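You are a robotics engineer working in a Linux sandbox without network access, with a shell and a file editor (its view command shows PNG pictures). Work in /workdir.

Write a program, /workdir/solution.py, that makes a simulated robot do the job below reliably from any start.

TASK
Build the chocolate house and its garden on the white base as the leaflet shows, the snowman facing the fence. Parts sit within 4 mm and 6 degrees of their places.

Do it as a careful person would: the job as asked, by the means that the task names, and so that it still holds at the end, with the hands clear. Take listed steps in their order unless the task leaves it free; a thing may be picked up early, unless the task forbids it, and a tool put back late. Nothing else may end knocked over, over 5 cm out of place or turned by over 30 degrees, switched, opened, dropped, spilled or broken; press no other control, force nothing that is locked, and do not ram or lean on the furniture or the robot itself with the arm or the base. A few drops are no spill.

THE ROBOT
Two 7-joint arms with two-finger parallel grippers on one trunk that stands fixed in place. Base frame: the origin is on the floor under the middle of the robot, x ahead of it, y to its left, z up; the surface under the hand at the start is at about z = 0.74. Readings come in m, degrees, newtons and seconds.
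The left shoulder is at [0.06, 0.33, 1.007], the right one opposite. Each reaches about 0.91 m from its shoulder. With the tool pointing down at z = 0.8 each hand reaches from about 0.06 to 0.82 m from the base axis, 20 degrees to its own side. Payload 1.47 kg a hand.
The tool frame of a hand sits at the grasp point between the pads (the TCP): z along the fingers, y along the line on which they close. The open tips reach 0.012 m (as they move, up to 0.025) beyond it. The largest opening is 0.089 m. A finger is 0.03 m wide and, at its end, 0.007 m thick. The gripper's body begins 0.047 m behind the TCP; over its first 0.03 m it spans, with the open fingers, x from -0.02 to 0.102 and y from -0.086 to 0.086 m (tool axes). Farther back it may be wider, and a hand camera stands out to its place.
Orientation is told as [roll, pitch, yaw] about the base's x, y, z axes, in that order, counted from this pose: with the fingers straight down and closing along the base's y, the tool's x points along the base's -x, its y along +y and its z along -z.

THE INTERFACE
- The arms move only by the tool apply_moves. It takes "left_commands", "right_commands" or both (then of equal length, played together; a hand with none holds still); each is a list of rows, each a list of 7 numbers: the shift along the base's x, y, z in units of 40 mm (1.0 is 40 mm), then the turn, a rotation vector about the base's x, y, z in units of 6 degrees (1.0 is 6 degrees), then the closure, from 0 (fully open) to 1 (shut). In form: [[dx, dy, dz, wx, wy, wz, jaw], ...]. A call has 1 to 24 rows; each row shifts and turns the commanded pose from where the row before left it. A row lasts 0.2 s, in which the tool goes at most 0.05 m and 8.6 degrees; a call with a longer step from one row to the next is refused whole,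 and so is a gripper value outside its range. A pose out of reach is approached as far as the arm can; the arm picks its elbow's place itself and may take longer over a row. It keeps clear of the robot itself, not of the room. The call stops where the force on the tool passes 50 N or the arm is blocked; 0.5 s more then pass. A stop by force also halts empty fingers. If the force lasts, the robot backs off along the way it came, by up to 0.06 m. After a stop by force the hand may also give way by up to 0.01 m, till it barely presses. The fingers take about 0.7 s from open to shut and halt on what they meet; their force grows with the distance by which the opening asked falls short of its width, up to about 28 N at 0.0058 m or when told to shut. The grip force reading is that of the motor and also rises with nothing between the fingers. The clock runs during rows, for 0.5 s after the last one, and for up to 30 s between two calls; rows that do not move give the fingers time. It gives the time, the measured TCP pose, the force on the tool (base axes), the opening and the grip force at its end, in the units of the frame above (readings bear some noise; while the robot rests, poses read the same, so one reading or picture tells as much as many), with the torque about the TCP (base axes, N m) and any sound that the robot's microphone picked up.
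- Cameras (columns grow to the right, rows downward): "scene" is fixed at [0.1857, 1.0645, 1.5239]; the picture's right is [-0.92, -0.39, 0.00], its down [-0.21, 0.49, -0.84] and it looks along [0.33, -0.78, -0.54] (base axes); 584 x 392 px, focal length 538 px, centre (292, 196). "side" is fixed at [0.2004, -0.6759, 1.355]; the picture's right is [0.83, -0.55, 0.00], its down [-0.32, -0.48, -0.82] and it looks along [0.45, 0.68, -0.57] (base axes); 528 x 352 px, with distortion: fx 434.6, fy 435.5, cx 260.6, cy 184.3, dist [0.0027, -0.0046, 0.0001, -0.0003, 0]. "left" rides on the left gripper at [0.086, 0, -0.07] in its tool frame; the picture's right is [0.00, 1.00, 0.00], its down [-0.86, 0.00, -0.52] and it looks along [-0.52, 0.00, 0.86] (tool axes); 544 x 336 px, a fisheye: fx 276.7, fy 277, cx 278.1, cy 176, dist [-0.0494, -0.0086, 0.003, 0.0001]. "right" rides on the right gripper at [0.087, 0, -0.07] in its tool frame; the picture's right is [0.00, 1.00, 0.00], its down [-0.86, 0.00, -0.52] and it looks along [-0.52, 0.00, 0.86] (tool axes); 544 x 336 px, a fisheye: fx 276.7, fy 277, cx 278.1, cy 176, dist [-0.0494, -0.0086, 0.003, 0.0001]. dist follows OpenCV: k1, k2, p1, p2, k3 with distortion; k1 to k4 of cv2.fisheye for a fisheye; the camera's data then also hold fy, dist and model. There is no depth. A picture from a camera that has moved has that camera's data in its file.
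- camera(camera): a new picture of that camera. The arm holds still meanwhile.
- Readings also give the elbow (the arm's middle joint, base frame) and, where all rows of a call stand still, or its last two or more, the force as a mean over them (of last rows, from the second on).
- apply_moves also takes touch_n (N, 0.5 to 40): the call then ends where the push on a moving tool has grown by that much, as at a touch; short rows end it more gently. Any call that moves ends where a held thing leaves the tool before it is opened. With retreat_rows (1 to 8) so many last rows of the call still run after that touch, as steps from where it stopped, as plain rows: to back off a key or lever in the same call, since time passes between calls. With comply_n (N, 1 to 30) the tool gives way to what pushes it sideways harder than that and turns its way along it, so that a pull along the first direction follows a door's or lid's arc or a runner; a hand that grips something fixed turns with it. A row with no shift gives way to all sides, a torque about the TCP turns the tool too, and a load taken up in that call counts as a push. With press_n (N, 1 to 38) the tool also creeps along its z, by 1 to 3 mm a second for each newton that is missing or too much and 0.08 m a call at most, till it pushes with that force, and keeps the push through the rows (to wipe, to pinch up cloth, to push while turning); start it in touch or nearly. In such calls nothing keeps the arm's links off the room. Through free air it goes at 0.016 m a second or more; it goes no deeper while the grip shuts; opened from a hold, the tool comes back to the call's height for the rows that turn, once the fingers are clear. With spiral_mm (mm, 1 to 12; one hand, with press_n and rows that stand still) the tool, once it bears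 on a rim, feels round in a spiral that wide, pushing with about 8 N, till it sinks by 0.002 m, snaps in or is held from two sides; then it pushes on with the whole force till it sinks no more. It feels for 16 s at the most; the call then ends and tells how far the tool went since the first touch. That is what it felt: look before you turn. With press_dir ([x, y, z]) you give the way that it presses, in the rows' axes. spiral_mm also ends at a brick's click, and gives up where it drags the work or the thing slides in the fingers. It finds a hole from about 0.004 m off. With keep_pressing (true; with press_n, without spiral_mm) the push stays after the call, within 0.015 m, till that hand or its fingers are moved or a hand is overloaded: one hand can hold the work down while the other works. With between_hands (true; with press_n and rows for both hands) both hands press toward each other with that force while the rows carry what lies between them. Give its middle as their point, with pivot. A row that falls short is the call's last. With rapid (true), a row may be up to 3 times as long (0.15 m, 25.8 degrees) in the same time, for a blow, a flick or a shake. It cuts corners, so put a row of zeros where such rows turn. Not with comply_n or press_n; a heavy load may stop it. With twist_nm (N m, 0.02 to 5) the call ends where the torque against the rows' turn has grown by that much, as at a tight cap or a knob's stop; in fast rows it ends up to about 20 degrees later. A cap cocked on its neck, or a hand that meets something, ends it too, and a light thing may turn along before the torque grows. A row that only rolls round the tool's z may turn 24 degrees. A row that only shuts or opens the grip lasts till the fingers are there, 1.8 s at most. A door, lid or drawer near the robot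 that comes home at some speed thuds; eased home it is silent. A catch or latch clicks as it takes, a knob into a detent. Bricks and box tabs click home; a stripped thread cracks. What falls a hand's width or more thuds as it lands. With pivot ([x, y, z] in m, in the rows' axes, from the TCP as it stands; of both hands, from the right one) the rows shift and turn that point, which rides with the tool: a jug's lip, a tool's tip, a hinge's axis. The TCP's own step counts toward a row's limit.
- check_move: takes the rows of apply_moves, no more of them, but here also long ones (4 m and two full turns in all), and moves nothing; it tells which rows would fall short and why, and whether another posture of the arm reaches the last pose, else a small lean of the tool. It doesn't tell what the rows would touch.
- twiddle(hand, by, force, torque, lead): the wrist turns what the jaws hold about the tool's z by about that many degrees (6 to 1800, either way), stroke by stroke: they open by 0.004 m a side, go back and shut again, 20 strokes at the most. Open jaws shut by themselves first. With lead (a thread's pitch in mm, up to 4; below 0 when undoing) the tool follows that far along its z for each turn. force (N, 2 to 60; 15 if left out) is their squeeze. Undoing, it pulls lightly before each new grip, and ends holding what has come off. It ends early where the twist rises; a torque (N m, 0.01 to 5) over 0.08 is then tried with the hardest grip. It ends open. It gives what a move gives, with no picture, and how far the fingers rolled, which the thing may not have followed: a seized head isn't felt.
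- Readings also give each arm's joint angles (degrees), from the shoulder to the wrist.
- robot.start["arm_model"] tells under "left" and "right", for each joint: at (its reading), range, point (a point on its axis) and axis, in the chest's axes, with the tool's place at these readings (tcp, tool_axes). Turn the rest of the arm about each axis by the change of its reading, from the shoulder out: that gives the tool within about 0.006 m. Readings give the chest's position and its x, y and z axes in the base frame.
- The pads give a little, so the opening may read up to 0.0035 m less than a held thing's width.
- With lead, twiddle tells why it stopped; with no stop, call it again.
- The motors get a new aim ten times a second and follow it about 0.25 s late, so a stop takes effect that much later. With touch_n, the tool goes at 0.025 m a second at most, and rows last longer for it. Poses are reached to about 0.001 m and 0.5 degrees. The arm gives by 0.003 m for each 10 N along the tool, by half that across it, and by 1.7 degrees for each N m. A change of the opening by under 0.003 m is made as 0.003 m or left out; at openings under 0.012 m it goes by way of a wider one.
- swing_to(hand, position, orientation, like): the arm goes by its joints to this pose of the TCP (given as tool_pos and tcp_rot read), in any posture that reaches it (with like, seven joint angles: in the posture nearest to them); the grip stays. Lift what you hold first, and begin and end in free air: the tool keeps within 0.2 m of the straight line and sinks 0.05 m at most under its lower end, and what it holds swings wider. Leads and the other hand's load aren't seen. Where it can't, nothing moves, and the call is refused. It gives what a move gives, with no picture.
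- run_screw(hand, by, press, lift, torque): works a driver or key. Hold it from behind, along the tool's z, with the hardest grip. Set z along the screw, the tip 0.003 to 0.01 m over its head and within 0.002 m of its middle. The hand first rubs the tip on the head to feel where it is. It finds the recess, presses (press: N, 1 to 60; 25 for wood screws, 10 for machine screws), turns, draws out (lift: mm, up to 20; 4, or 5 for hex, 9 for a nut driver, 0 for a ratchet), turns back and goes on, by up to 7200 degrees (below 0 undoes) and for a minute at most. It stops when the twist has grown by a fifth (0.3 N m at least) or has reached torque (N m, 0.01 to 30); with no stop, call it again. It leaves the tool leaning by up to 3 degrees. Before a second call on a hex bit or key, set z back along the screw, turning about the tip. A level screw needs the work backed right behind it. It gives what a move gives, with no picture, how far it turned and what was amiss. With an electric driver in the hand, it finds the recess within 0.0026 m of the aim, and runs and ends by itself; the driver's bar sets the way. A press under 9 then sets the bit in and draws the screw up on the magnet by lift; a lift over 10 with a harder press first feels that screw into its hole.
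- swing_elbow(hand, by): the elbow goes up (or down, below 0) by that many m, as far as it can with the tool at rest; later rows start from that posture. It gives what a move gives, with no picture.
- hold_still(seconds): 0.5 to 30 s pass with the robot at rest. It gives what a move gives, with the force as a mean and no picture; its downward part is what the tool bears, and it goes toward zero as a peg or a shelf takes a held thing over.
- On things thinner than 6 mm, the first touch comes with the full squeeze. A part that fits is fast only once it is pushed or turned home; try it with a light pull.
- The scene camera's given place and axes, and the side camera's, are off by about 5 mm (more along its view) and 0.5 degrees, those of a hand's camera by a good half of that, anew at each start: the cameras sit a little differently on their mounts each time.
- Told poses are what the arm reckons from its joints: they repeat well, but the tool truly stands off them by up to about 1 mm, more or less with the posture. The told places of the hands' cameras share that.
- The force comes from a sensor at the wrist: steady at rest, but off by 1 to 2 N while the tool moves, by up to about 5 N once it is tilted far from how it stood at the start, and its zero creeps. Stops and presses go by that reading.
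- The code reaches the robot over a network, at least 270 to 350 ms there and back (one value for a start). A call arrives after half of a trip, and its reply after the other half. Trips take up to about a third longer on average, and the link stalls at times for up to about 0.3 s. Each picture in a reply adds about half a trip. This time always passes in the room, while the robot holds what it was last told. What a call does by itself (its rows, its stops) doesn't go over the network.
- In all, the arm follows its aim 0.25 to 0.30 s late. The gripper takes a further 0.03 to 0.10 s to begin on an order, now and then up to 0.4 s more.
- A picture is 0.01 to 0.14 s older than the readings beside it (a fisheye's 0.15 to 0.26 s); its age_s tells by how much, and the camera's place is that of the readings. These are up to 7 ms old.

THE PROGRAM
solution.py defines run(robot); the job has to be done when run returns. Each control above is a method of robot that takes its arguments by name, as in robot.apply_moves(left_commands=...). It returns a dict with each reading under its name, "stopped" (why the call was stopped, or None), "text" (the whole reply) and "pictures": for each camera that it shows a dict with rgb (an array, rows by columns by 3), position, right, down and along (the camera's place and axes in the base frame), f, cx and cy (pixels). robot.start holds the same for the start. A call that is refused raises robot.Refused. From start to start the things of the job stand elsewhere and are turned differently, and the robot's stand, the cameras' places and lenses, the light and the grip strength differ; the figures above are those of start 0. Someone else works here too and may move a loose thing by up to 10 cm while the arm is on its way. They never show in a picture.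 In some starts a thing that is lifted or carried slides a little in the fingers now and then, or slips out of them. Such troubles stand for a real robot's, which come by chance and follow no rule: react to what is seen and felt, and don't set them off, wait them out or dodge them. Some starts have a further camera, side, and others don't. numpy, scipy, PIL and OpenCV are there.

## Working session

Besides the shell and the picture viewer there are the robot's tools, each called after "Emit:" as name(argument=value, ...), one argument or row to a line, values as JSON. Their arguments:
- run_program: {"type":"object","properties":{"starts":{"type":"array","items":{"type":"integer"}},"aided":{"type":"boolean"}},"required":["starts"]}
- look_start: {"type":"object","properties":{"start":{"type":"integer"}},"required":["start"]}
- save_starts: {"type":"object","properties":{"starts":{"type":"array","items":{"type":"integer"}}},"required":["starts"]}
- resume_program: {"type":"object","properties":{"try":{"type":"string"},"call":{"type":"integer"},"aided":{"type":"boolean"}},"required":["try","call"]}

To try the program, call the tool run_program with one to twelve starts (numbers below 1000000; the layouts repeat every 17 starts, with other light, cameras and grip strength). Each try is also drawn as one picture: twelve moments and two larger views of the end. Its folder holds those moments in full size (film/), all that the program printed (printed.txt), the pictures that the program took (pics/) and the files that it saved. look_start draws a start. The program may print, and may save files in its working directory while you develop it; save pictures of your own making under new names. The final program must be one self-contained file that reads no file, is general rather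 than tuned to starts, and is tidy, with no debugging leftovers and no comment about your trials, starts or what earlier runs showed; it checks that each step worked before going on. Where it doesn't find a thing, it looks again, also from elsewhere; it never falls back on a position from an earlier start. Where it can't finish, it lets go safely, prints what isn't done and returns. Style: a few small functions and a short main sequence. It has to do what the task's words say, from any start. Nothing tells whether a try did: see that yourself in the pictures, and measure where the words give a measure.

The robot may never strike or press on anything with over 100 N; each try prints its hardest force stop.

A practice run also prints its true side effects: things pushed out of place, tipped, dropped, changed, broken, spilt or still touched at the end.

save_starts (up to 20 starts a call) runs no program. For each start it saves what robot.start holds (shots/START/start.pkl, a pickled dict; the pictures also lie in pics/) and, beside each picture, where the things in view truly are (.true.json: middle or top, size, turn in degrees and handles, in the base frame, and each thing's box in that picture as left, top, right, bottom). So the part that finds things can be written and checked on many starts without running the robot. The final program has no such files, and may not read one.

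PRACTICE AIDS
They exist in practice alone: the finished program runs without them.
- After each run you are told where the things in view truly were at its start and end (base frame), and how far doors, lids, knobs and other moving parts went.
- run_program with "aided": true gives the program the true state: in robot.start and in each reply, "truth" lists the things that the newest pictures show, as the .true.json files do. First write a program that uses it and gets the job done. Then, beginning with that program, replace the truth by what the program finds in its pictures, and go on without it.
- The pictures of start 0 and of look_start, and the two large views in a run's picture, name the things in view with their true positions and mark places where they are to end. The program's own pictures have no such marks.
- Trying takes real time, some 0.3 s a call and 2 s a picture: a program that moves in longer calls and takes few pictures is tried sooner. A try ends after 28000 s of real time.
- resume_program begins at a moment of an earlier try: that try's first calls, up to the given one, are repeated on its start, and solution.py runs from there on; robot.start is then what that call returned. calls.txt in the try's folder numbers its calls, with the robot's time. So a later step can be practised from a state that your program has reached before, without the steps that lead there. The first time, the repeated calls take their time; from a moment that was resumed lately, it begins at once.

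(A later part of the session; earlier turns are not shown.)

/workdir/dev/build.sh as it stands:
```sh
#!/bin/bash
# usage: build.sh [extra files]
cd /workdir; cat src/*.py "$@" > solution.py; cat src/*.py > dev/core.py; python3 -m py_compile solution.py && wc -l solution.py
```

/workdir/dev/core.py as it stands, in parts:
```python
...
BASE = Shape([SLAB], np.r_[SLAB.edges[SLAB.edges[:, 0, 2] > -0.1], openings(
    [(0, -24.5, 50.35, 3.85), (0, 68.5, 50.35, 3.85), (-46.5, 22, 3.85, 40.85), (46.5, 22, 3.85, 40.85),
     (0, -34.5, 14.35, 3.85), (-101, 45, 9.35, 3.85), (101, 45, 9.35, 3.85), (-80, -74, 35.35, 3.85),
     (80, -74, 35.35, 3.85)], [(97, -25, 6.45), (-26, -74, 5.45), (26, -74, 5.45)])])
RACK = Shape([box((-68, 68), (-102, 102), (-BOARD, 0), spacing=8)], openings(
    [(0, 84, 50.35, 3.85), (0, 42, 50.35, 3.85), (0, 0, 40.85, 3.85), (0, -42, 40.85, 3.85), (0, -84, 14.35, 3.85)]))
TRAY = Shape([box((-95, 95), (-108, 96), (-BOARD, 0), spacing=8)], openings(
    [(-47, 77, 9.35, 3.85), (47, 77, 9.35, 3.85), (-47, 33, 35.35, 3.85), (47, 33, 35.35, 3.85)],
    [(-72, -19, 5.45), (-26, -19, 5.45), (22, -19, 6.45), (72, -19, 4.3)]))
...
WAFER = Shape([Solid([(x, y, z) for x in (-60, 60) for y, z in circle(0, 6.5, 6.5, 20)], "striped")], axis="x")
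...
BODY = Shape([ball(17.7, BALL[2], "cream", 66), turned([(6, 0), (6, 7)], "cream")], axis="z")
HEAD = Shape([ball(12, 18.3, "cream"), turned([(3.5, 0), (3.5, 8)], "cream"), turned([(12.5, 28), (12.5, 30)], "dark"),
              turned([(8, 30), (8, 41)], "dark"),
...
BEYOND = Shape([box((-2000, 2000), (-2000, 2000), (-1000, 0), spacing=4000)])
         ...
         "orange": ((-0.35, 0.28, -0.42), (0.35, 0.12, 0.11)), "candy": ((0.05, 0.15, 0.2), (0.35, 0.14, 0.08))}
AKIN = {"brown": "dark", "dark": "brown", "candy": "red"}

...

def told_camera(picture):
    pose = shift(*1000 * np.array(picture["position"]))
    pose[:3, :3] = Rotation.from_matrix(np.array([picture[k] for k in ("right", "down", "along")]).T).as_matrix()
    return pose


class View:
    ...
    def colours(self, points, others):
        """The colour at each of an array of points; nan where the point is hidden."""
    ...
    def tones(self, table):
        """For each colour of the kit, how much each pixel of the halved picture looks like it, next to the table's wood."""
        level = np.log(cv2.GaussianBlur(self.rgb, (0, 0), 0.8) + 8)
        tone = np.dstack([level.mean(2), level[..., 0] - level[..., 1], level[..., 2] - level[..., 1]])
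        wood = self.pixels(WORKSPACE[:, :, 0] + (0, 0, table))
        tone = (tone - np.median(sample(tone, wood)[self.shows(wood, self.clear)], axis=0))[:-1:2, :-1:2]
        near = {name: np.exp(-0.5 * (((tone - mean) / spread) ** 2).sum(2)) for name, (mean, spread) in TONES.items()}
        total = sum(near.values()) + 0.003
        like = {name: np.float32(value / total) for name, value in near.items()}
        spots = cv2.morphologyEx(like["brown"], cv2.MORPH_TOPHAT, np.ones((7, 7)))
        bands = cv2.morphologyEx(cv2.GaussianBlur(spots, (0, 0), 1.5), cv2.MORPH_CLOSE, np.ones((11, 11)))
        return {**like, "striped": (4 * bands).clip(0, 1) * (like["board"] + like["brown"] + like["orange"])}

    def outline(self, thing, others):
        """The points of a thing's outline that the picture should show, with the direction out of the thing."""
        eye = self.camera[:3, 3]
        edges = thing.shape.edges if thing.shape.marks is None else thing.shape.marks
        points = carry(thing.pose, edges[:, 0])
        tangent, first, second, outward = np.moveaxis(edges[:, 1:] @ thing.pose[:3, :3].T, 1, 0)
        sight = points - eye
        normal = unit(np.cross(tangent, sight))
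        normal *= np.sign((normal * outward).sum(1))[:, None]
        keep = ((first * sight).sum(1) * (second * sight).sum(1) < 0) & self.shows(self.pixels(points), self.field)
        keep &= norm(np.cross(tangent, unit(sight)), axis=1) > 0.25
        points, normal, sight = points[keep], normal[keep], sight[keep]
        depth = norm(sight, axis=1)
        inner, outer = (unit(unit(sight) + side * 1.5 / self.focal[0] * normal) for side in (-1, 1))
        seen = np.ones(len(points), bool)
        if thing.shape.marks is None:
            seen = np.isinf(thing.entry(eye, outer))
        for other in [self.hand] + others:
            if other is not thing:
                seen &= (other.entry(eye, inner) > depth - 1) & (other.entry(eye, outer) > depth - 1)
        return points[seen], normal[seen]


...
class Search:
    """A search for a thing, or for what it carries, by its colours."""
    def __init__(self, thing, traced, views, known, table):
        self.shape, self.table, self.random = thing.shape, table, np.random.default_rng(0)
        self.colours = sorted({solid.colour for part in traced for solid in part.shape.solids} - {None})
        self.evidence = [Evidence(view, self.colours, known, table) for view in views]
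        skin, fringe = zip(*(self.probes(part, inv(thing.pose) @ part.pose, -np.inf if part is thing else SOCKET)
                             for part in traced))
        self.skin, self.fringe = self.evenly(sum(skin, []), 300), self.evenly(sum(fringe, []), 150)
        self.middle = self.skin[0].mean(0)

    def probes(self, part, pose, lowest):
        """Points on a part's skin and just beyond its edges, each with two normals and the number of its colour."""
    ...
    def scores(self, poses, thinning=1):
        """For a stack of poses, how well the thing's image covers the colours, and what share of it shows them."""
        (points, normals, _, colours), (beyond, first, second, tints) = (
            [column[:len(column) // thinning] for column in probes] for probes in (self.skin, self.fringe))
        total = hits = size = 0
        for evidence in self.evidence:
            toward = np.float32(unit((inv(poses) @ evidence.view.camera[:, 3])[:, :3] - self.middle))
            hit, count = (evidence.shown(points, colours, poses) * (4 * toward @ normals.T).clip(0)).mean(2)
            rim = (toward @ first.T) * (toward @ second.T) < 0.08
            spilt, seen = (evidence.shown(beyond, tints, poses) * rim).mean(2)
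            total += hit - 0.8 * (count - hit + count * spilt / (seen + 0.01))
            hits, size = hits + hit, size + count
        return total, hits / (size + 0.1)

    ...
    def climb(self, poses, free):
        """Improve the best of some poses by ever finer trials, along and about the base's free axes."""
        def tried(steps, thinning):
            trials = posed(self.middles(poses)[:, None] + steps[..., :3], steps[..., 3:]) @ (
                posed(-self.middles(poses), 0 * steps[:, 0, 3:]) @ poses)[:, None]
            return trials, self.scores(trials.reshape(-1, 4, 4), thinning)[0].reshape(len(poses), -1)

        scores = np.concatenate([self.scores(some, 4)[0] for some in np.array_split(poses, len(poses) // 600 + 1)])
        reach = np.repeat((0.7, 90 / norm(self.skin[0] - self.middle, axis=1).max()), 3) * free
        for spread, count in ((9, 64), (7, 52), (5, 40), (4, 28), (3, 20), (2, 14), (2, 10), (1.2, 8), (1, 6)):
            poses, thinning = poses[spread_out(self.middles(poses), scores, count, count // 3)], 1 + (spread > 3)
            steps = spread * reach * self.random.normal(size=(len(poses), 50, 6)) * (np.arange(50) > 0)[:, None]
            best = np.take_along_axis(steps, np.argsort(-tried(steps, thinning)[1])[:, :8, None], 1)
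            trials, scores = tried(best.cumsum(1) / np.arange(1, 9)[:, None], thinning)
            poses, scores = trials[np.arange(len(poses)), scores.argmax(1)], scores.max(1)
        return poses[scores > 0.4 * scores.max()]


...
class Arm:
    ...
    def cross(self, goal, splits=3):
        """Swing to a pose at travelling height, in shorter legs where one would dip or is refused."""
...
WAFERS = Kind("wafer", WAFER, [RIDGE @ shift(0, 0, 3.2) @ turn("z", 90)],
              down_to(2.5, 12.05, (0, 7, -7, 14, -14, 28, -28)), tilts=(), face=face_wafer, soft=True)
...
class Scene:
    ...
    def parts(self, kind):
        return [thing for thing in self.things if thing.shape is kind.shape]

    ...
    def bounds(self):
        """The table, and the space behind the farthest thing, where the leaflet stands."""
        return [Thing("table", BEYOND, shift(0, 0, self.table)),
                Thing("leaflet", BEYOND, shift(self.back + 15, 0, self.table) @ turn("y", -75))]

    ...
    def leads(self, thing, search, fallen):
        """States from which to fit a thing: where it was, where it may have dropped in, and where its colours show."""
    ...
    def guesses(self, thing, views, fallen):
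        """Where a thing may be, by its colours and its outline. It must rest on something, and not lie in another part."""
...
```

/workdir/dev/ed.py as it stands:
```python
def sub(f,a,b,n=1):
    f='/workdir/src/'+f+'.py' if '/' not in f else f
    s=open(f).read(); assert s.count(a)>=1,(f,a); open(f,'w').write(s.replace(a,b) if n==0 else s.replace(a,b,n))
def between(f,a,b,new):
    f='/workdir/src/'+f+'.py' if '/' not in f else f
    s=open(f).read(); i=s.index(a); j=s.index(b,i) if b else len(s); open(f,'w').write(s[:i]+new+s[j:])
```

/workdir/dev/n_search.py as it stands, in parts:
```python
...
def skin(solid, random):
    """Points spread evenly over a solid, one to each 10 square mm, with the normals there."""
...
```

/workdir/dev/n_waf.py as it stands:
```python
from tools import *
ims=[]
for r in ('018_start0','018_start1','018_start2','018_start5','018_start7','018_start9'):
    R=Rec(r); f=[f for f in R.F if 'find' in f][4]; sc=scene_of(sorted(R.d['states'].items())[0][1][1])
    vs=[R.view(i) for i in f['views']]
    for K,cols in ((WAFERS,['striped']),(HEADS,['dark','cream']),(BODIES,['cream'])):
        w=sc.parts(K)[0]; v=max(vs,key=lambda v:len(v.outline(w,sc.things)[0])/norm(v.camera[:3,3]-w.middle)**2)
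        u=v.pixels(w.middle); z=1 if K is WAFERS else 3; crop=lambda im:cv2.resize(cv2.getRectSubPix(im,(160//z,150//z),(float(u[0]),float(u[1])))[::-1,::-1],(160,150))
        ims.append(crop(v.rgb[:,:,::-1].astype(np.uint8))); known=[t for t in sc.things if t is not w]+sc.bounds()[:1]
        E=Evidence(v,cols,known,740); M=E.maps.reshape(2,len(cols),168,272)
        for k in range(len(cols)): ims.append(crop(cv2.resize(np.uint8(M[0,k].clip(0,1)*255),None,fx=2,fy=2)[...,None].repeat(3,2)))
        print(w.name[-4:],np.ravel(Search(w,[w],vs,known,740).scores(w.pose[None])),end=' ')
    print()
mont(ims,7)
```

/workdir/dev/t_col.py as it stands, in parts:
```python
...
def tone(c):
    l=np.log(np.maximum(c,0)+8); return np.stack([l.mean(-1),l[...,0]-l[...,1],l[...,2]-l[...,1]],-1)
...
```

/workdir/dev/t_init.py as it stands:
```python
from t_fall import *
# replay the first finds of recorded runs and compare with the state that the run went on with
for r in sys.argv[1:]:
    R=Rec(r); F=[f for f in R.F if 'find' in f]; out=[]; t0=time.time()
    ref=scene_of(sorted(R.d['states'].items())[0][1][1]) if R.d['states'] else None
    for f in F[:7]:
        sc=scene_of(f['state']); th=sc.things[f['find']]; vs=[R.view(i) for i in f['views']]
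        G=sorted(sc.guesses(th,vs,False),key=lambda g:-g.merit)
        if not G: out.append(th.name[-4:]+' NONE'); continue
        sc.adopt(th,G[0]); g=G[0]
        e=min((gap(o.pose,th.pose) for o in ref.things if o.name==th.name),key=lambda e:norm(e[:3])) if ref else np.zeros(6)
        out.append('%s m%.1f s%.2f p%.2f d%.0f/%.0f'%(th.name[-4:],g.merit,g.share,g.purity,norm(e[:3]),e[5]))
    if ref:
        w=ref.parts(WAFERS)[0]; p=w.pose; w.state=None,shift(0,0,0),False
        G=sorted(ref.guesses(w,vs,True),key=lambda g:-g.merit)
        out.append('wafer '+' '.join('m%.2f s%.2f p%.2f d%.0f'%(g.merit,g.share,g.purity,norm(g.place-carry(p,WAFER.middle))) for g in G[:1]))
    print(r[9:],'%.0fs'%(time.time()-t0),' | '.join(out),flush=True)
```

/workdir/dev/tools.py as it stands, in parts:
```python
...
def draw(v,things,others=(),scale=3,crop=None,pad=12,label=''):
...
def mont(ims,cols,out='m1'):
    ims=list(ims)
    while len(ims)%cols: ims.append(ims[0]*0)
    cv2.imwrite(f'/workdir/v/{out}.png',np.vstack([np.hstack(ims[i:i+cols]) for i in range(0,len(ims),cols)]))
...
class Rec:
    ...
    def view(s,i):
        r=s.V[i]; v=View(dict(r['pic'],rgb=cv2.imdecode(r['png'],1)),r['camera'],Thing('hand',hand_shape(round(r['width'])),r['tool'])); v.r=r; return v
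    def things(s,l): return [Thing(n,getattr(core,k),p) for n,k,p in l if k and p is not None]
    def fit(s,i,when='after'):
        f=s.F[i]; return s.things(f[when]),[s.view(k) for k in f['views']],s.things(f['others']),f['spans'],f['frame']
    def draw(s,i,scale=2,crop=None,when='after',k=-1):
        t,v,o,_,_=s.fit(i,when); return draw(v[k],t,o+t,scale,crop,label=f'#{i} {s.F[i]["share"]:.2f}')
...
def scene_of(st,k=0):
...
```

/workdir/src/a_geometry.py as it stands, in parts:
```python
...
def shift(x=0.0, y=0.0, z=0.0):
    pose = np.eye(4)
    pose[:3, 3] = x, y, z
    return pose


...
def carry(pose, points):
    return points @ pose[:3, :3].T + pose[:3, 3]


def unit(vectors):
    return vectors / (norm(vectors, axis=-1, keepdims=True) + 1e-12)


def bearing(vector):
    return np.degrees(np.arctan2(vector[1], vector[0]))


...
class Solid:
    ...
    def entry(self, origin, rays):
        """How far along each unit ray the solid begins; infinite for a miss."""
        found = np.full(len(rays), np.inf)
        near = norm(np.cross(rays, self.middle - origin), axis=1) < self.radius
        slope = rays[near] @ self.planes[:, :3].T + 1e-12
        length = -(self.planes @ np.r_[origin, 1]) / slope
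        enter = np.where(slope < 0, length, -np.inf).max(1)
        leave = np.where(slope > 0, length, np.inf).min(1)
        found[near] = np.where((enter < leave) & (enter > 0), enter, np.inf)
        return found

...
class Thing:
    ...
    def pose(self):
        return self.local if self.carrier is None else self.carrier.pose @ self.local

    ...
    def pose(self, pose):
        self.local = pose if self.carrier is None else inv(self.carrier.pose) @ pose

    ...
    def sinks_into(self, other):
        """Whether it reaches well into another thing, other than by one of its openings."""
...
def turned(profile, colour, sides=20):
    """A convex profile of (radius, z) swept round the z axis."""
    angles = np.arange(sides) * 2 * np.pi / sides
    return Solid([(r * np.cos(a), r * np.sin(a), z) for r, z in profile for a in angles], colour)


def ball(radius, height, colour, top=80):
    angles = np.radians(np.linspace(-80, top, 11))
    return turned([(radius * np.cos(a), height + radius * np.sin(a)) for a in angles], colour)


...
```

View /workdir/v/m1.png

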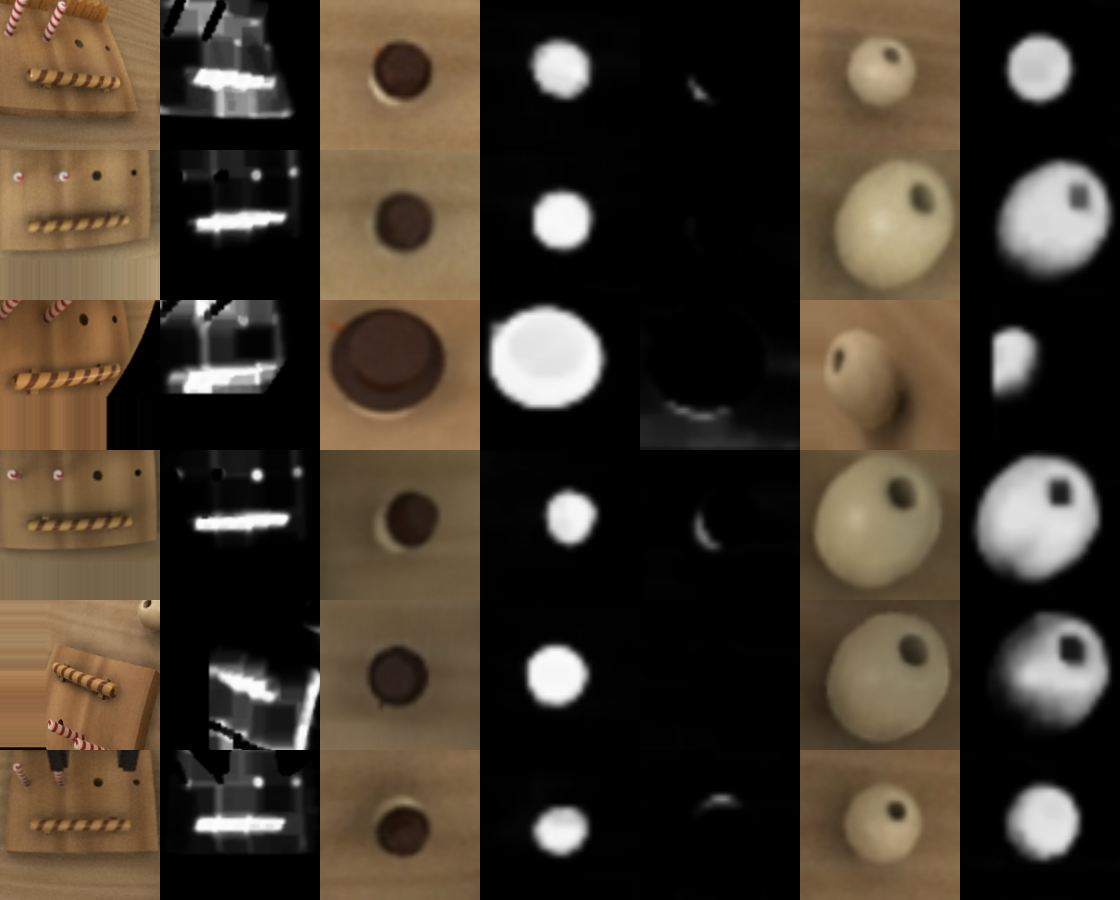

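```bash
cd /workdir; python3 - <<'EOF'
import sys; sys.path.insert(0,'dev')
from ed import *
f='c_vision'
sub(f,'total += hit - 0.8 * (count - hit + count * spilt / (seen + 0.01))','total += hit - 0.5 * (count - hit) - 0.8 * count * spilt / (seen + 0.01)')
sub(f,'"candy": "red"}','"candy": "red", "hatted": "dark"}')
sub(f,'return {**like, "striped"','return {**like, "hatted": like["cream"], "striped"')
sub('b_kit','ball(12, 18.3, "cream"), turned([(3.5, 0), (3.5, 8)], "cream")','ball(12, 18.3, "hatted"), turned([(3.5, 0), (3.5, 8)], None)')
EOF
dev/build.sh; cat > /tmp/p.py <<'EOF'
from tools import *
import cProfile,pstats
R=Rec('018_start1'); f=[f for f in R.F if 'find' in f][6]; sc=scene_of(f['state']); vs=[R.view(i) for i in f['views']]; th=sc.things[f['find']]
pr=cProfile.Profile(); pr.enable(); G=list(sc.guesses(th,vs,False)); pr.disable(); print([(round(g.merit,2),round(g.share,2),round(g.purity,2),g.place) for g in G],len(vs))
pstats.Stats(pr).sort_stats('cumtime').print_stats(14)
w=sc.parts(WAFERS)[0]; p=w.pose; w.state=None,shift(0,0,0),False
known=[t for t in sc.things if t is not w]+sc.bounds()[:1]; S=Search(w,[w],vs,known,740)
for w.state in sc.leads(w,S,True): print(w.middle-carry(p,WAFER.middle),np.ravel(S.scores(w.pose[None])),[w.sinks_into(k) for k in known].count(True))
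EOF
dev/py /tmp/p.py | cut -c1-150
```

```text
1638 solution.py
[(np.float64(0.46), np.float64(0.67), np.float32(0.52), array([ 461.64, -362.84,  760.31])), (np.float64(0.45), np.float64(0.63), np.float32(0.52), ar
         2731783 function calls (2692355 primitive calls) in 10.397 seconds

   Ordered by: cumulative time
   List reduced from 290 to 14 due to restriction <14>

   ncalls  tottime  percall  cumtime  percall filename:lineno(function)
        7    0.001    0.000   10.397    1.485 /workdir/dev/core.py:1199(guesses)
        1    0.000    0.000    5.230    5.230 /workdir/dev/core.py:1185(leads)
       42    0.475    0.011    4.829    0.115 /workdir/dev/core.py:582(scores)
        1    0.002    0.002    4.780    4.780 /workdir/dev/core.py:613(climb)
       18    0.001    0.000    3.879    0.216 /workdir/dev/core.py:615(tried)
     6660    0.173    0.000    3.846    0.001 /workdir/dev/core.py:191(entry)
     1548    2.915    0.002    3.411    0.002 /workdir/dev/core.py:535(shown)
    17802    0.660    0.000    3.387    0.000 /workdir/dev/core.py:109(entry)
        1    0.002    0.002    2.709    2.709 /workdir/dev/core.py:550(__init__)
       18    0.017    0.001    2.643    0.147 /workdir/dev/core.py:520(__init__)
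    71643    2.314    0.000    2.314    0.000 {method 'reduce' of 'numpy.ufunc' objects}
      162    0.057    0.000    2.113    0.013 /workdir/dev/core.py:412(outline)
56257/21481    0.027    0.000    1.393    0.000 {built-in method builtins.sorted}
      108    0.002    0.000    1.379    0.013 /workdir/dev/core.py:1207(<lambda>)


[-489.07  200.28 -755.81] [0. 0.] 1
[-489.07  200.28 -755.81] [0. 0.] 1
[-56.3  308.58  93.2 ] [-10.29   0.04] 0
[  5.44 502.    -9.81] [3.64 0.73] 1
[  5.44 502.    -9.81] [3.53 0.71] 1
[ -0.38 509.22 -15.81] [3.54 0.77] 1
[ -0.38 509.22 -15.81] [3.42 0.75] 1
[ 24.43 492.68  -9.81] [3.53 0.75] 1
[ 24.43 492.68  -9.81] [3.52 0.75] 1
[ 38.36 485.96  -9.81] [3.22 0.75] 1
[ 38.36 485.96  -9.81] [3.29 0.75] 1
[ 60.46 475.1   -9.81] [2.94 0.75] 1
[ 60.46 475.1   -9.81] [2.86 0.75] 1
[ 68.11 472.35  -9.81] [2.86 0.75] 1
[ 68.11 472.35  -9.81] [2.83 0.75] 1
[  8.07 501.93 -12.36] [3.96 0.73] 1
[  8.07 501.93 -12.36] [3.42 0.72] 1
[ 10.98 501.35 -12.7 ] [3.85 0.75] 1
[ 10.98 501.35 -12.7 ] [3.69 0.74] 1
[ 41.01 486.35 -12.9 ] [3.71 0.76] 1
[ 41.01 486.35 -12.9 ] [3.33 0.75] 1
[ 46.43 484.2  -12.09] [3.62 0.76] 1
[ 46.43 484.2  -12.09] [3.11 0.76] 1
[ 88.2  484.84  -2.11] [2.7  0.79] 1
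[ 88.2  484.84  -2.11] [2.47 0.78] 1
[ 90.24 485.27  -3.18] [2.7  0.79] 4
[ 90.24 485.27  -3.18] [2.52 0.78] 4
```

```bash
cd /workdir; python3 - <<'EOF'
import sys; sys.path.insert(0,'dev')
from ed import *
f='c_vision'
sub(f,'''        spots = cv2.morphologyEx(like["brown"], cv2.MORPH_TOPHAT, np.ones((7, 7)))
''','''        spots = like["brown"] * (3 * cv2.morphologyEx(np.float32(tone[..., 0]), cv2.MORPH_BLACKHAT, np.ones((7, 7))) - 0.5).clip(0, 1)
''')
sub(f,'''        for spread, count in ((9, 64), (7, 52), (5, 40), (4, 28), (3, 20), (2, 14), (2, 10), (1.2, 8), (1, 6)):
''','''        for spread, count in zip((9, 7, 5, 4, 3, 2, 2, 1.2, 1), np.geomspace(len(poses) / 250, 6, 9).round()):
''')
sub('a_geometry','''        found = np.full(len(rays), np.inf)
        near = norm(np.cross(rays, self.middle - origin), axis=1) < self.radius
''','''        found, toward = np.full(len(rays), np.inf), self.middle - origin
        near = (rays @ toward) ** 2 > toward @ toward - self.radius ** 2
        if not near.any():
            return found
''')
EOF
dev/build.sh; dev/py dev/n_waf.py
(dev/py dev/t_init.py 018_start{0,1,2,4,5} > /tmp/a.txt 2>&1 &  dev/py dev/t_init.py 018_start{7,8,9,11} 017_start10 > /tmp/b.txt 2>&1; wait); cat /tmp/a.txt /tmp/b.txt
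```

```text
1640 solution.py
afer [1.54 0.52] head [1.25 0.57] body [0.97 0.55] 
afer [0.35 0.46] head [0.63 0.52] body [1.94 0.49] 
afer [1.64 0.54] head [0.9  0.43] body [0.96 0.42] 
afer [0.22 0.43] head [0.55 0.46] body [2.82 0.55] 
afer [0.56 0.48] head [0.34 0.44] body [0.49 0.4 ] 
afer [0.4  0.47] head [0.32 0.43] body [0.64 0.46] 
0 67s base m0.7 s0.76 p0.74 d4/-0 | rack m0.6 s0.54 p0.64 d2/0 | tray m1.1 s0.43 p0.68 d7/-0 | roof m3.9 s0.58 p0.85 d3/0 | roof m2.2 s0.52 p0.82 d5/178 | body m0.9 s0.83 p0.55 d0/135 | head m0.8 s0.59 p0.58 d1/0 | wafer 
1 68s base m1.0 s0.79 p0.78 d3/-0 | rack m1.1 s0.80 p0.69 d0/0 | tray m2.6 s0.75 p0.80 d0/-0 | roof m6.3 s0.81 p0.81 d3/0 | roof m4.2 s0.75 p0.82 d1/0 | body m1.8 s0.73 p0.51 d4/-6 | head m0.5 s0.64 p0.53 d0/-0 | wafer 
2 64s base m0.8 s0.73 p0.76 d2/-0 | rack m0.3 s0.44 p0.59 d7/-1 | tray m1.8 s0.56 p0.68 d6/-1 | roof m3.5 s0.47 p0.84 d7/0 | roof m0.7 s0.43 p0.44 d6/1 | body m0.8 s0.49 p0.48 d7/-152 | head m0.5 s0.38 p0.44 d3/-4 | wafer 
4 60s base m0.6 s0.47 p0.74 d2/0 | rack m1.7 s0.68 p0.71 d1/0 | tray m1.9 s0.49 p0.80 d3/0 | roof m3.7 s0.65 p0.86 d2/1 | roof m3.8 s0.65 p0.86 d2/1 | body m0.8 s0.84 p0.54 d0/42 | head m0.2 s0.43 p0.69 d207/168 | wafer 
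5 59s base m0.7 s0.54 p0.76 d1/0 | rack m1.0 s0.70 p0.73 d0/0 | tray m1.9 s0.75 p0.74 d0/-0 | roof m4.3 s0.77 p0.75 d0/0 | roof m4.3 s0.77 p0.75 d0/0 | body m2.3 s0.73 p0.54 d2/16 | head m0.4 s0.53 p0.48 d1/-36 | wafer 
7 64s base m0.9 s0.57 p0.76 d10/-0 | rack m2.0 s0.83 p0.72 d0/0 | tray m1.6 s0.51 p0.73 d2/-0 | roof m3.4 s0.71 p0.81 d8/0 | roof m3.4 s0.71 p0.81 d8/0 | body m1.1 s0.78 p0.44 d3/56 | head m0.4 s0.79 p0.44 d0/0 | wafer 
8 72s base m1.1 s0.73 p0.78 d5/0 | rack m1.1 s0.52 p0.66 d3/-0 | tray m2.6 s0.82 p0.78 d0/-0 | roof m4.8 s0.73 p0.83 d3/0 | roof m4.7 s0.73 p0.82 d3/0 | body m1.3 s0.83 p0.59 d0/-42 | head m0.8 s0.62 p0.51 d1/-5 | wafer 
9 64s base m0.8 s0.62 p0.79 d4/-0 | rack m1.6 s0.89 p0.74 d0/-0 | tray m2.1 s0.63 p0.79 d1/-0 | roof m4.9 s0.68 p0.81 d3/-0 | roof m4.9 s0.68 p0.81 d3/-0 | body m0.5 s0.71 p0.46 d0/-26 | head m0.4 s0.77 p0.44 d0/24 | wafer 
11 62s base m0.8 s0.76 p0.74 d3/-0 | rack m1.1 s0.64 p0.70 d1/-0 | tray m2.0 s0.74 p0.74 d0/-0 | roof m5.6 s0.76 p0.87 d2/-0 | roof m5.6 s0.76 p0.87 d2/-0 | body m0.9 s0.86 p0.49 d0/-68 | head m0.3 s0.39 p0.70 d108/104 | wafer 
10 61s base m0.9 s0.80 p0.80 d2/-0 | rack m0.9 s0.49 p0.70 d1/-1 | tray m2.1 s0.62 p0.77 d2/0 | roof m2.4 s0.67 p0.75 d2/0 | roof m2.4 s0.67 p0.75 d2/0 | body m0.3 s0.48 p0.49 d9/-69 | head m0.2 s0.48 p0.41 d1/3 | wafer 
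```

```bash
cd /workdir; cat > /tmp/p.py <<'EOF'
from tools import *
for r in sys.argv[1:]:
  R=Rec(r); f=[f for f in R.F if 'find' in f][6]; sc=scene_of(f['state']); vs=[R.view(i) for i in f['views']]
  w=sc.parts(WAFERS)[0]; p=w.pose; w.state=None,shift(0,0,0),False
  known=[t for t in sc.things if t is not w]+sc.bounds()[:1]; S=Search(w,[w],vs,known,740)
  for w.state in sc.leads(w,S,True)[3::2]: print(w.middle-carry(p,WAFER.middle),np.ravel(S.scores(w.pose[None])),[w.sinks_into(k) for k in known].count(True))
  print()
EOF
dev/py /tmp/p.py 018_start1 018_start0| cut -c1-150
```

```text
[ -0.36 509.21 -15.81] [3.54 0.74] 1
[  6.36 505.2  -15.81] [3.5  0.74] 1
[ 27.6  489.45  -9.81] [3.03 0.66] 1
[ 33.82 486.94  -9.81] [2.85 0.66] 1
[ 58.83 479.9  -15.81] [2.2  0.67] 1
[ 67.78 475.8  -15.81] [1.99 0.65] 1
[  2.28 507.06 -14.22] [3.73 0.74] 1
[  1.91 505.75 -13.52] [3.64 0.7 ] 1
[ 38.15 488.47 -13.32] [3.08 0.69] 1
[ 36.62 487.51 -12.09] [2.95 0.66] 1
[  7.92 481.47  10.02] [2.23 0.63] 0
[ 15.07 478.33   9.11] [2.06 0.63] 0

[  3.38 422.52  -9.72] [4.3  0.77] 1
[-56.95 425.25 -15.72] [4.22 0.78] 1
[  0.84 421.37  -9.72] [4.05 0.75] 1
[-38.35 424.92 -15.72] [4.05 0.77] 1
[-67.78 424.66 -15.72] [3.89 0.75] 1
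[  5.14 424.86 -12.79] [4.76 0.8 ] 1
[ 13.01 424.67 -13.93] [4.63 0.78] 1
[-36.09 424.14 -14.52] [4.34 0.76] 1
[-28.62 422.99 -14.03] [4.23 0.75] 1
[-67.69 424.49 -16.01] [4.18 0.73] 1
[-74.09 425.72 -17.73] [3.96 0.72] 1
```

```bash
cd /workdir; python3 - <<'EOF'
import sys; sys.path.insert(0,'dev')
from ed import *
f='c_vision'
between(f,'        spots = like["brown"]','    def outline(self','''        return {**like, "hatted": like["cream"], "striped": rows_of_spots(np.float32(tone[..., 0]), like["brown"])
                * (like["board"] + like["brown"] + like["orange"])}

''')
sub(f,'def told_camera','''def rows_of_spots(brightness, colour):
    """The bands of a picture along which small dark spots of a colour follow one another."""
    dark = cv2.morphologyEx(brightness, cv2.MORPH_BLACKHAT, np.ones((7, 7))) > 0.25
    _, labels, boxes, _ = cv2.connectedComponentsWithStats(np.uint8(dark & (colour > 0.25)))
    spots = cv2.dilate(np.float32(boxes[:, 2:4].max(1) < 13)[labels], np.ones((3, 3)))
    return cv2.morphologyEx(spots, cv2.MORPH_CLOSE, np.ones((11, 11)))


def told_camera''')
EOF
dev/build.sh; dev/py dev/n_waf.py; dev/py /tmp/p.py 018_start1 018_start0 018_start7| cut -c1-150 | grep -v "^$" | awk 'NR%3==1'
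```

```text
1647 solution.py
afer [2.18 0.55] head [1.25 0.57] body [0.97 0.55] 
afer [1.36 0.57] head [0.63 0.52] body [1.94 0.49] 
afer [1.8  0.58] head [0.9  0.43] body [0.96 0.42] 
afer [1.5  0.57] head [0.55 0.46] body [2.82 0.55] 
afer [2.18 0.59] head [0.34 0.44] body [0.49 0.4 ] 
afer [2.02 0.6 ] head [0.32 0.43] body [0.64 0.46] 
[-0.32  0.76  0.19] [1.39 0.56] 0
[ 0.77 -1.69 -4.66] [1.77 0.59] 1
[ 0.07  0.01 -9.72] [3.3  0.63] 1
[-1.3  -2.43 -6.47] [3.72 0.62] 1
[  0.08  -5.6  -10.02] [2.84 0.67] 1
[  1.05 -42.25 -10.02] [1.64 0.55] 1
[  0.77 -34.26  -7.32] [2.27 0.6 ] 1
```

```bash
cd /workdir; python3 - <<'EOF'
import sys; sys.path.insert(0,'dev')
from ed import *
f='c_vision'
between(f,'    spots = cv2.dilate(np.float32(boxes','def told_camera','''    return cv2.morphologyEx(np.float32(boxes[:, 2:4].max(1) < 13)[labels], cv2.MORPH_CLOSE, np.ones((13, 13)))


''')
sub(f,'count * spilt / (seen + 0.01)','count * (spilt + 0.3 * 0.05) / (seen + 0.05)')
EOF
dev/build.sh; dev/py dev/n_waf.py; dev/py /tmp/p.py 018_start1 018_start0 018_start7| cut -c1-150 | grep -v "^$" | awk 'NR%2==1'
```

```text
1646 solution.py
afer [0.69 0.43] head [1.07 0.57] body [0.76 0.55] 
afer [-0.09  0.41] head [0.52 0.52] body [1.59 0.49] 
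afer [0.08 0.41] head [0.62 0.43] body [0.51 0.42] 
afer [0.07 0.42] head [0.37 0.46] body [2.51 0.55] 
afer [0.16 0.43] head [0.18 0.44] body [0.18 0.4 ] 
afer [0.31 0.44] head [0.13 0.43] body [0.39 0.46] 
[-24.5   20.09 -15.81] [0.21 0.56] 1
[-25.56 -17.08 -15.81] [0.16 0.51] 1
[  2.43  -7.   -20.01] [0.65 0.62] 2
[-1.02 -5.76 -9.72] [1.54 0.53] 1
[ -1.25 -11.03  -8.61] [2.06 0.58] 1
[-1.04 32.92 -9.59] [1.63 0.55] 1
[ 0.93  5.91 -8.91] [1.45 0.56] 1
[  1.23 -28.99  -9.94] [1.12 0.55] 1
```

View /workdir/v/m1.png

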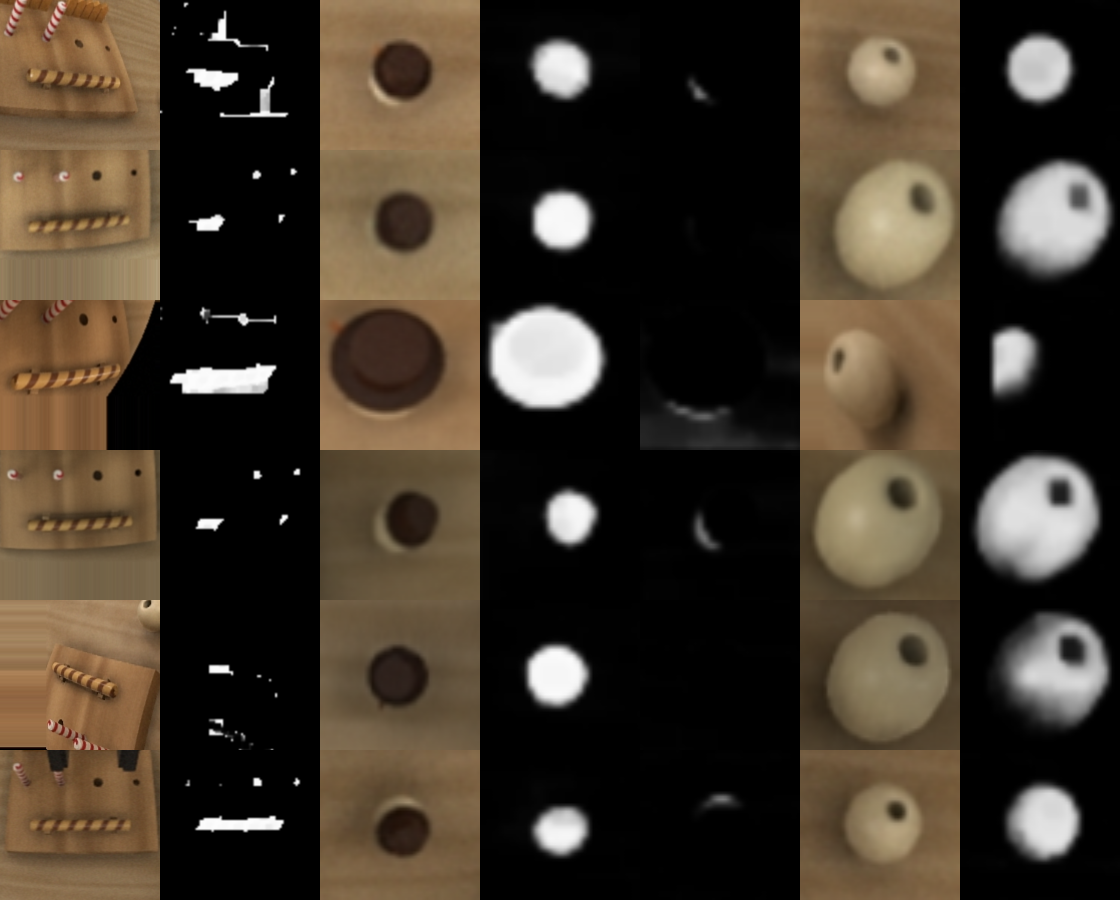

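```bash
cd /workdir; python3 - <<'EOF'
import sys; sys.path.insert(0,'dev')
from ed import *
f='c_vision'
between(f,'def rows_of_spots','def told_camera','''def stripes(brightness, colour):
    """The bands of a picture along which dark spots of a colour take turns with light ones."""
    dark, light = ((3 * cv2.morphologyEx(brightness, peaks, np.ones((size, size))) - 0.4).clip(0, 1)
                   for peaks, size in ((cv2.MORPH_BLACKHAT, 7), (cv2.MORPH_TOPHAT, 13)))
    return np.minimum(*[4 * cv2.morphologyEx(cv2.GaussianBlur(spots, (0, 0), 1.2), cv2.MORPH_CLOSE, np.ones((11, 11)))
                        for spots in (dark * colour, light)]).clip(0, 1)


''')
sub(f,'rows_of_spots(np','stripes(np')
sub(f,'count * (spilt + 0.3 * 0.05) / (seen + 0.05)','count * spilt / (seen + 0.01)')
sub(f,'''        return total, hits / (size + 0.1)''','''        for floor in self.floors:
            local = np.float32(inv(floor.pose) @ poses)[:, :3]
            low, high = np.float32([floor.shape.corners.min(0) + 1, floor.shape.corners.max(0) - 1])[..., None]
            places = local[..., :3] @ points[:50].T + local[..., 3:]
            total -= size * ((low < places) & (places < high)).all(1).mean(1)
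        return total, hits / (size + 0.1)''')
sub(f,'''        self.middle = self.skin[0].mean(0)
''','''        self.middle = self.skin[0].mean(0)
        self.floors = [other for other in known if other.shape in (BASE, RACK, TRAY, BEYOND)]
''')
EOF
dev/build.sh; dev/py dev/n_waf.py; dev/py /tmp/p.py 018_start1 018_start0 018_start7| cut -c1-150 | grep -v "^$" | awk 'NR%2==1'
```

```text
1653 solution.py
afer [2.45 0.57] head [1.25 0.57] body [0.97 0.55] 
afer [1.06 0.53] head [0.63 0.52] body [1.94 0.49] 
afer [2.08 0.57] head [0.9  0.43] body [0.96 0.42] 
afer [0.88 0.49] head [0.55 0.46] body [2.82 0.55] 
afer [1.25 0.52] head [0.34 0.44] body [0.49 0.4 ] 
afer [1.15 0.53] head [0.32 0.43] body [0.64 0.46] 
[ 31.2  485.69   0.19] [2.09 0.61] 0
[ 79.64 483.76   0.19] [1.22 0.66] 1
[ 36.38 485.94  -3.71] [2.22 0.61] 0
[ 67.73 471.14  -1.66] [1.59 0.6 ] 0
[ 59.35 486.51  45.63] [1.43 0.64] 0
[  9.06 418.94   0.28] [2.57 0.68] 0
[ 10.15 417.93   0.28] [2.22 0.66] 0
[  7.91 421.71  -5.36] [3.38 0.71] 0
[-0.32  2.65 -1.32] [2.9  0.59] 0
[ 15.76 454.5   32.28] [1.57 0.64] 1
[ 11.09 513.67  -0.02] [1.84 0.76] 1
[  8.98 448.13  -0.02] [1.66 0.61] 0
[ 2.27 -6.25 -0.02] [1.57 0.55] 0
[  8.1  505.84  23.56] [2.63 0.75] 2
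[ 25.33 488.47  46.28] [2.09 0.78] 0
[ 12.92 452.09  -2.77] [1.9  0.64] 0
```

View /workdir/v/m1.png

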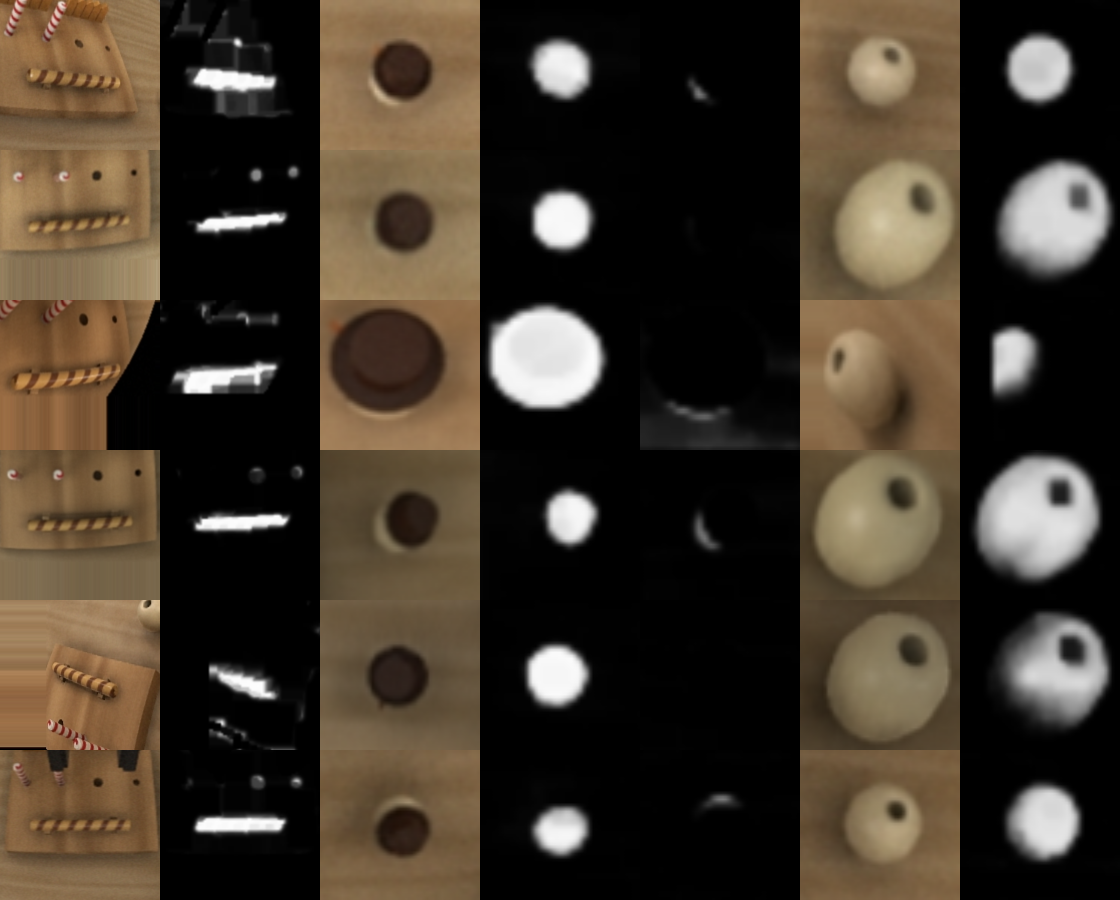

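```bash
cd /workdir; cat > /tmp/p.py <<'EOF'
from tools import *
ims=[]
for r in sorted(glob.glob('runs/017*')):
  R=Rec(r[5:]); I=[i for i,f in enumerate(R.F) if f['after'] and f['after'][0][0]=='wafer' and len(f['views'])==2]
  if not I: continue
  t,vs,o,_,_=R.fit(I[-1]); w=t[0]; p=w.pose; out=[]
  for d in (-9,-5,0,5,9):
      w.pose=p@shift(d); fit(w,vs,o,(10,0.5,0,0,0,0.3)); out.append((inv(p)@w.pose)[0,3])
  prof=[]
  for v in vs:
    along=np.arange(-70,71); toward=unit((carry(inv(p),v.camera[:3,3])-WAFER.middle)*(0,1,1)); line=carry(p,np.outer(along,(1,0,0))+WAFER.middle+6.5*toward)
    level=np.log(v.colours(line,[])[:,1]+8); dark=np.nan_to_num(np.minimum(np.roll(level,9),np.roll(level,-9))-level).clip(0,.3)
    prof+=[np.angle((dark*np.exp(2j*np.pi*along/19)).sum())/2/np.pi*19,bearing(toward[[2,1]])]
  print(r[5:],np.array(out),'phase,az',np.array(prof))
  w.pose=p; ims+=[draw(v,[w],o,1.5,(300,200)) for v in vs]
mont(ims[:12],4)
EOF
dev/py /tmp/p.py
```

```text
Traceback (most recent call last):
  File "/tmp/p.py", line 4, in <module>
    R=Rec(r[5:]); I=[i for i,f in enumerate(R.F) if f['after'] and f['after'][0][0]=='wafer' and len(f['views'])==2]
  File "/workdir/dev/tools.py", line 34, in __init__
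    s.dir=sorted(glob.glob(f'/workdir/runs/{run}*'),key=len)[0]; d=pickle.load(open(s.dir+'/rec.pkl','rb')); s.V,s.F=d['views'],d['fits']; s.d=d
                                                                               ~~~~^^^^^^^^^^^^^^^^^^^^^^^
FileNotFoundError: [Errno 2] No such file or directory: '/workdir/runs/017_start1/rec.pkl'
```

View /workdir/v/m1.png

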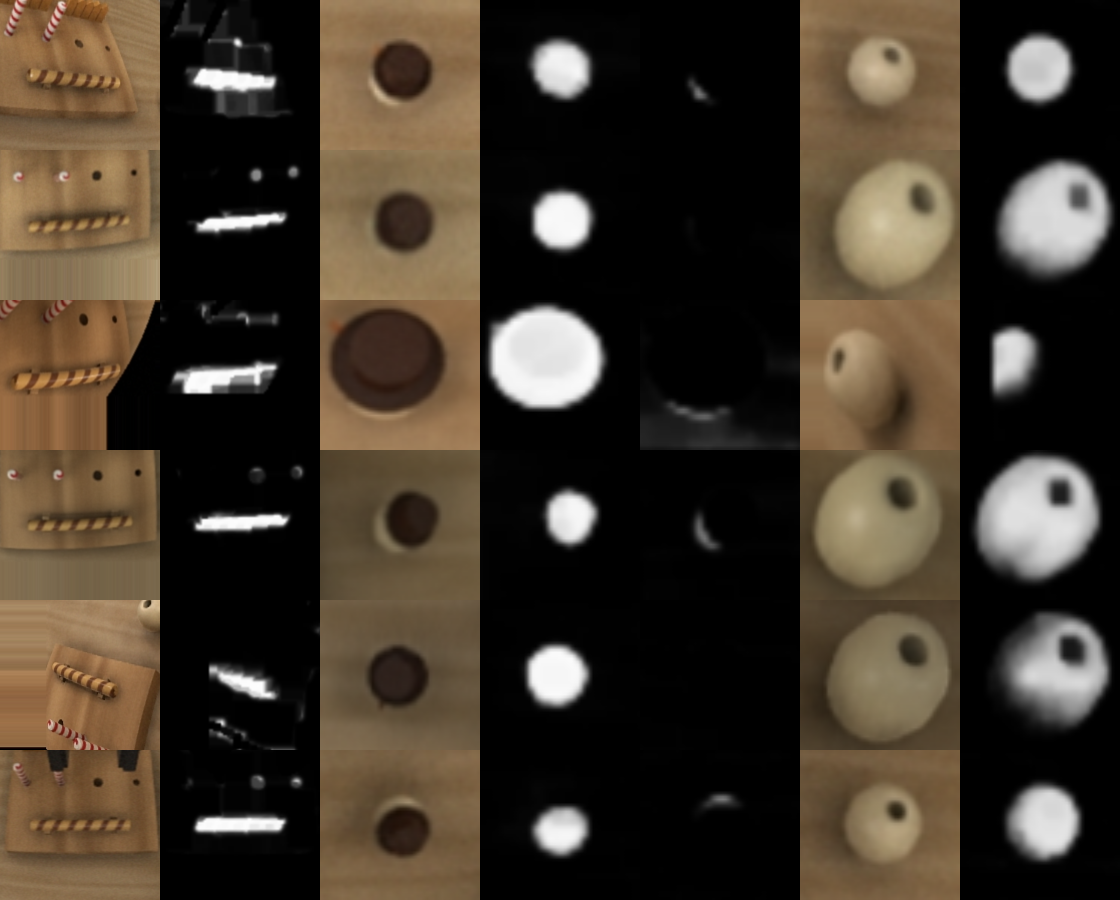

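```bash
cd /workdir; sed -i "s#for r in sorted(glob.glob('runs/017\*')):#for r in sorted(x[:-8] for x in glob.glob('runs/01[67]*/rec.pkl')):#" /tmp/p.py; dev/py /tmp/p.py
```

```text
016_start0 [-0.05 -0.05 -0.03 -2.17 -2.04] phase,az [-8.18 21.76 -9.41  0.86]
016_start2 [ 0.08  0.09  0.09 -0.07 17.67] phase,az [ -9.44 -22.92  -9.28   1.25]
016_start4 [ 0.03  0.04  0.05  0.06 17.71] phase,az [-7.96 23.37 -8.86  0.41]
016_start6 [-0.02 -0.01 -0.01 -0.    0.  ] phase,az [-7.3  23.27 -8.86  0.69]
017_start10 [-0.02 -0.02 -0.01 -0.    0.  ] phase,az [-8.   -0.34 -6.35 23.55]
017_start12 [-0.03 -0.03 -0.02 -0.02 -0.01] phase,az [-8.49 -0.29 -6.89 23.04]
017_start14 [-0.08 -0.07  0.01 -0.06  0.02] phase,az [-8.51  0.17 -7.4  22.89]
017_start15 [-0.01 -0.01 -0.    0.   18.32] phase,az [-8.48  0.34 -6.85 23.37]
017_start16 [-0.53 -0.12 -0.1   1.31 -0.09] phase,az [-7.8  -0.51 -6.67 23.53]
017_start5 [-0.    0.01  0.02  0.03  0.05] phase,az [-8.51  0.85 -7.18 22.81]
017_start6 [-0.01 -0.    0.    0.01  0.01] phase,az [-8.78  0.36 -7.04 23.24]
```

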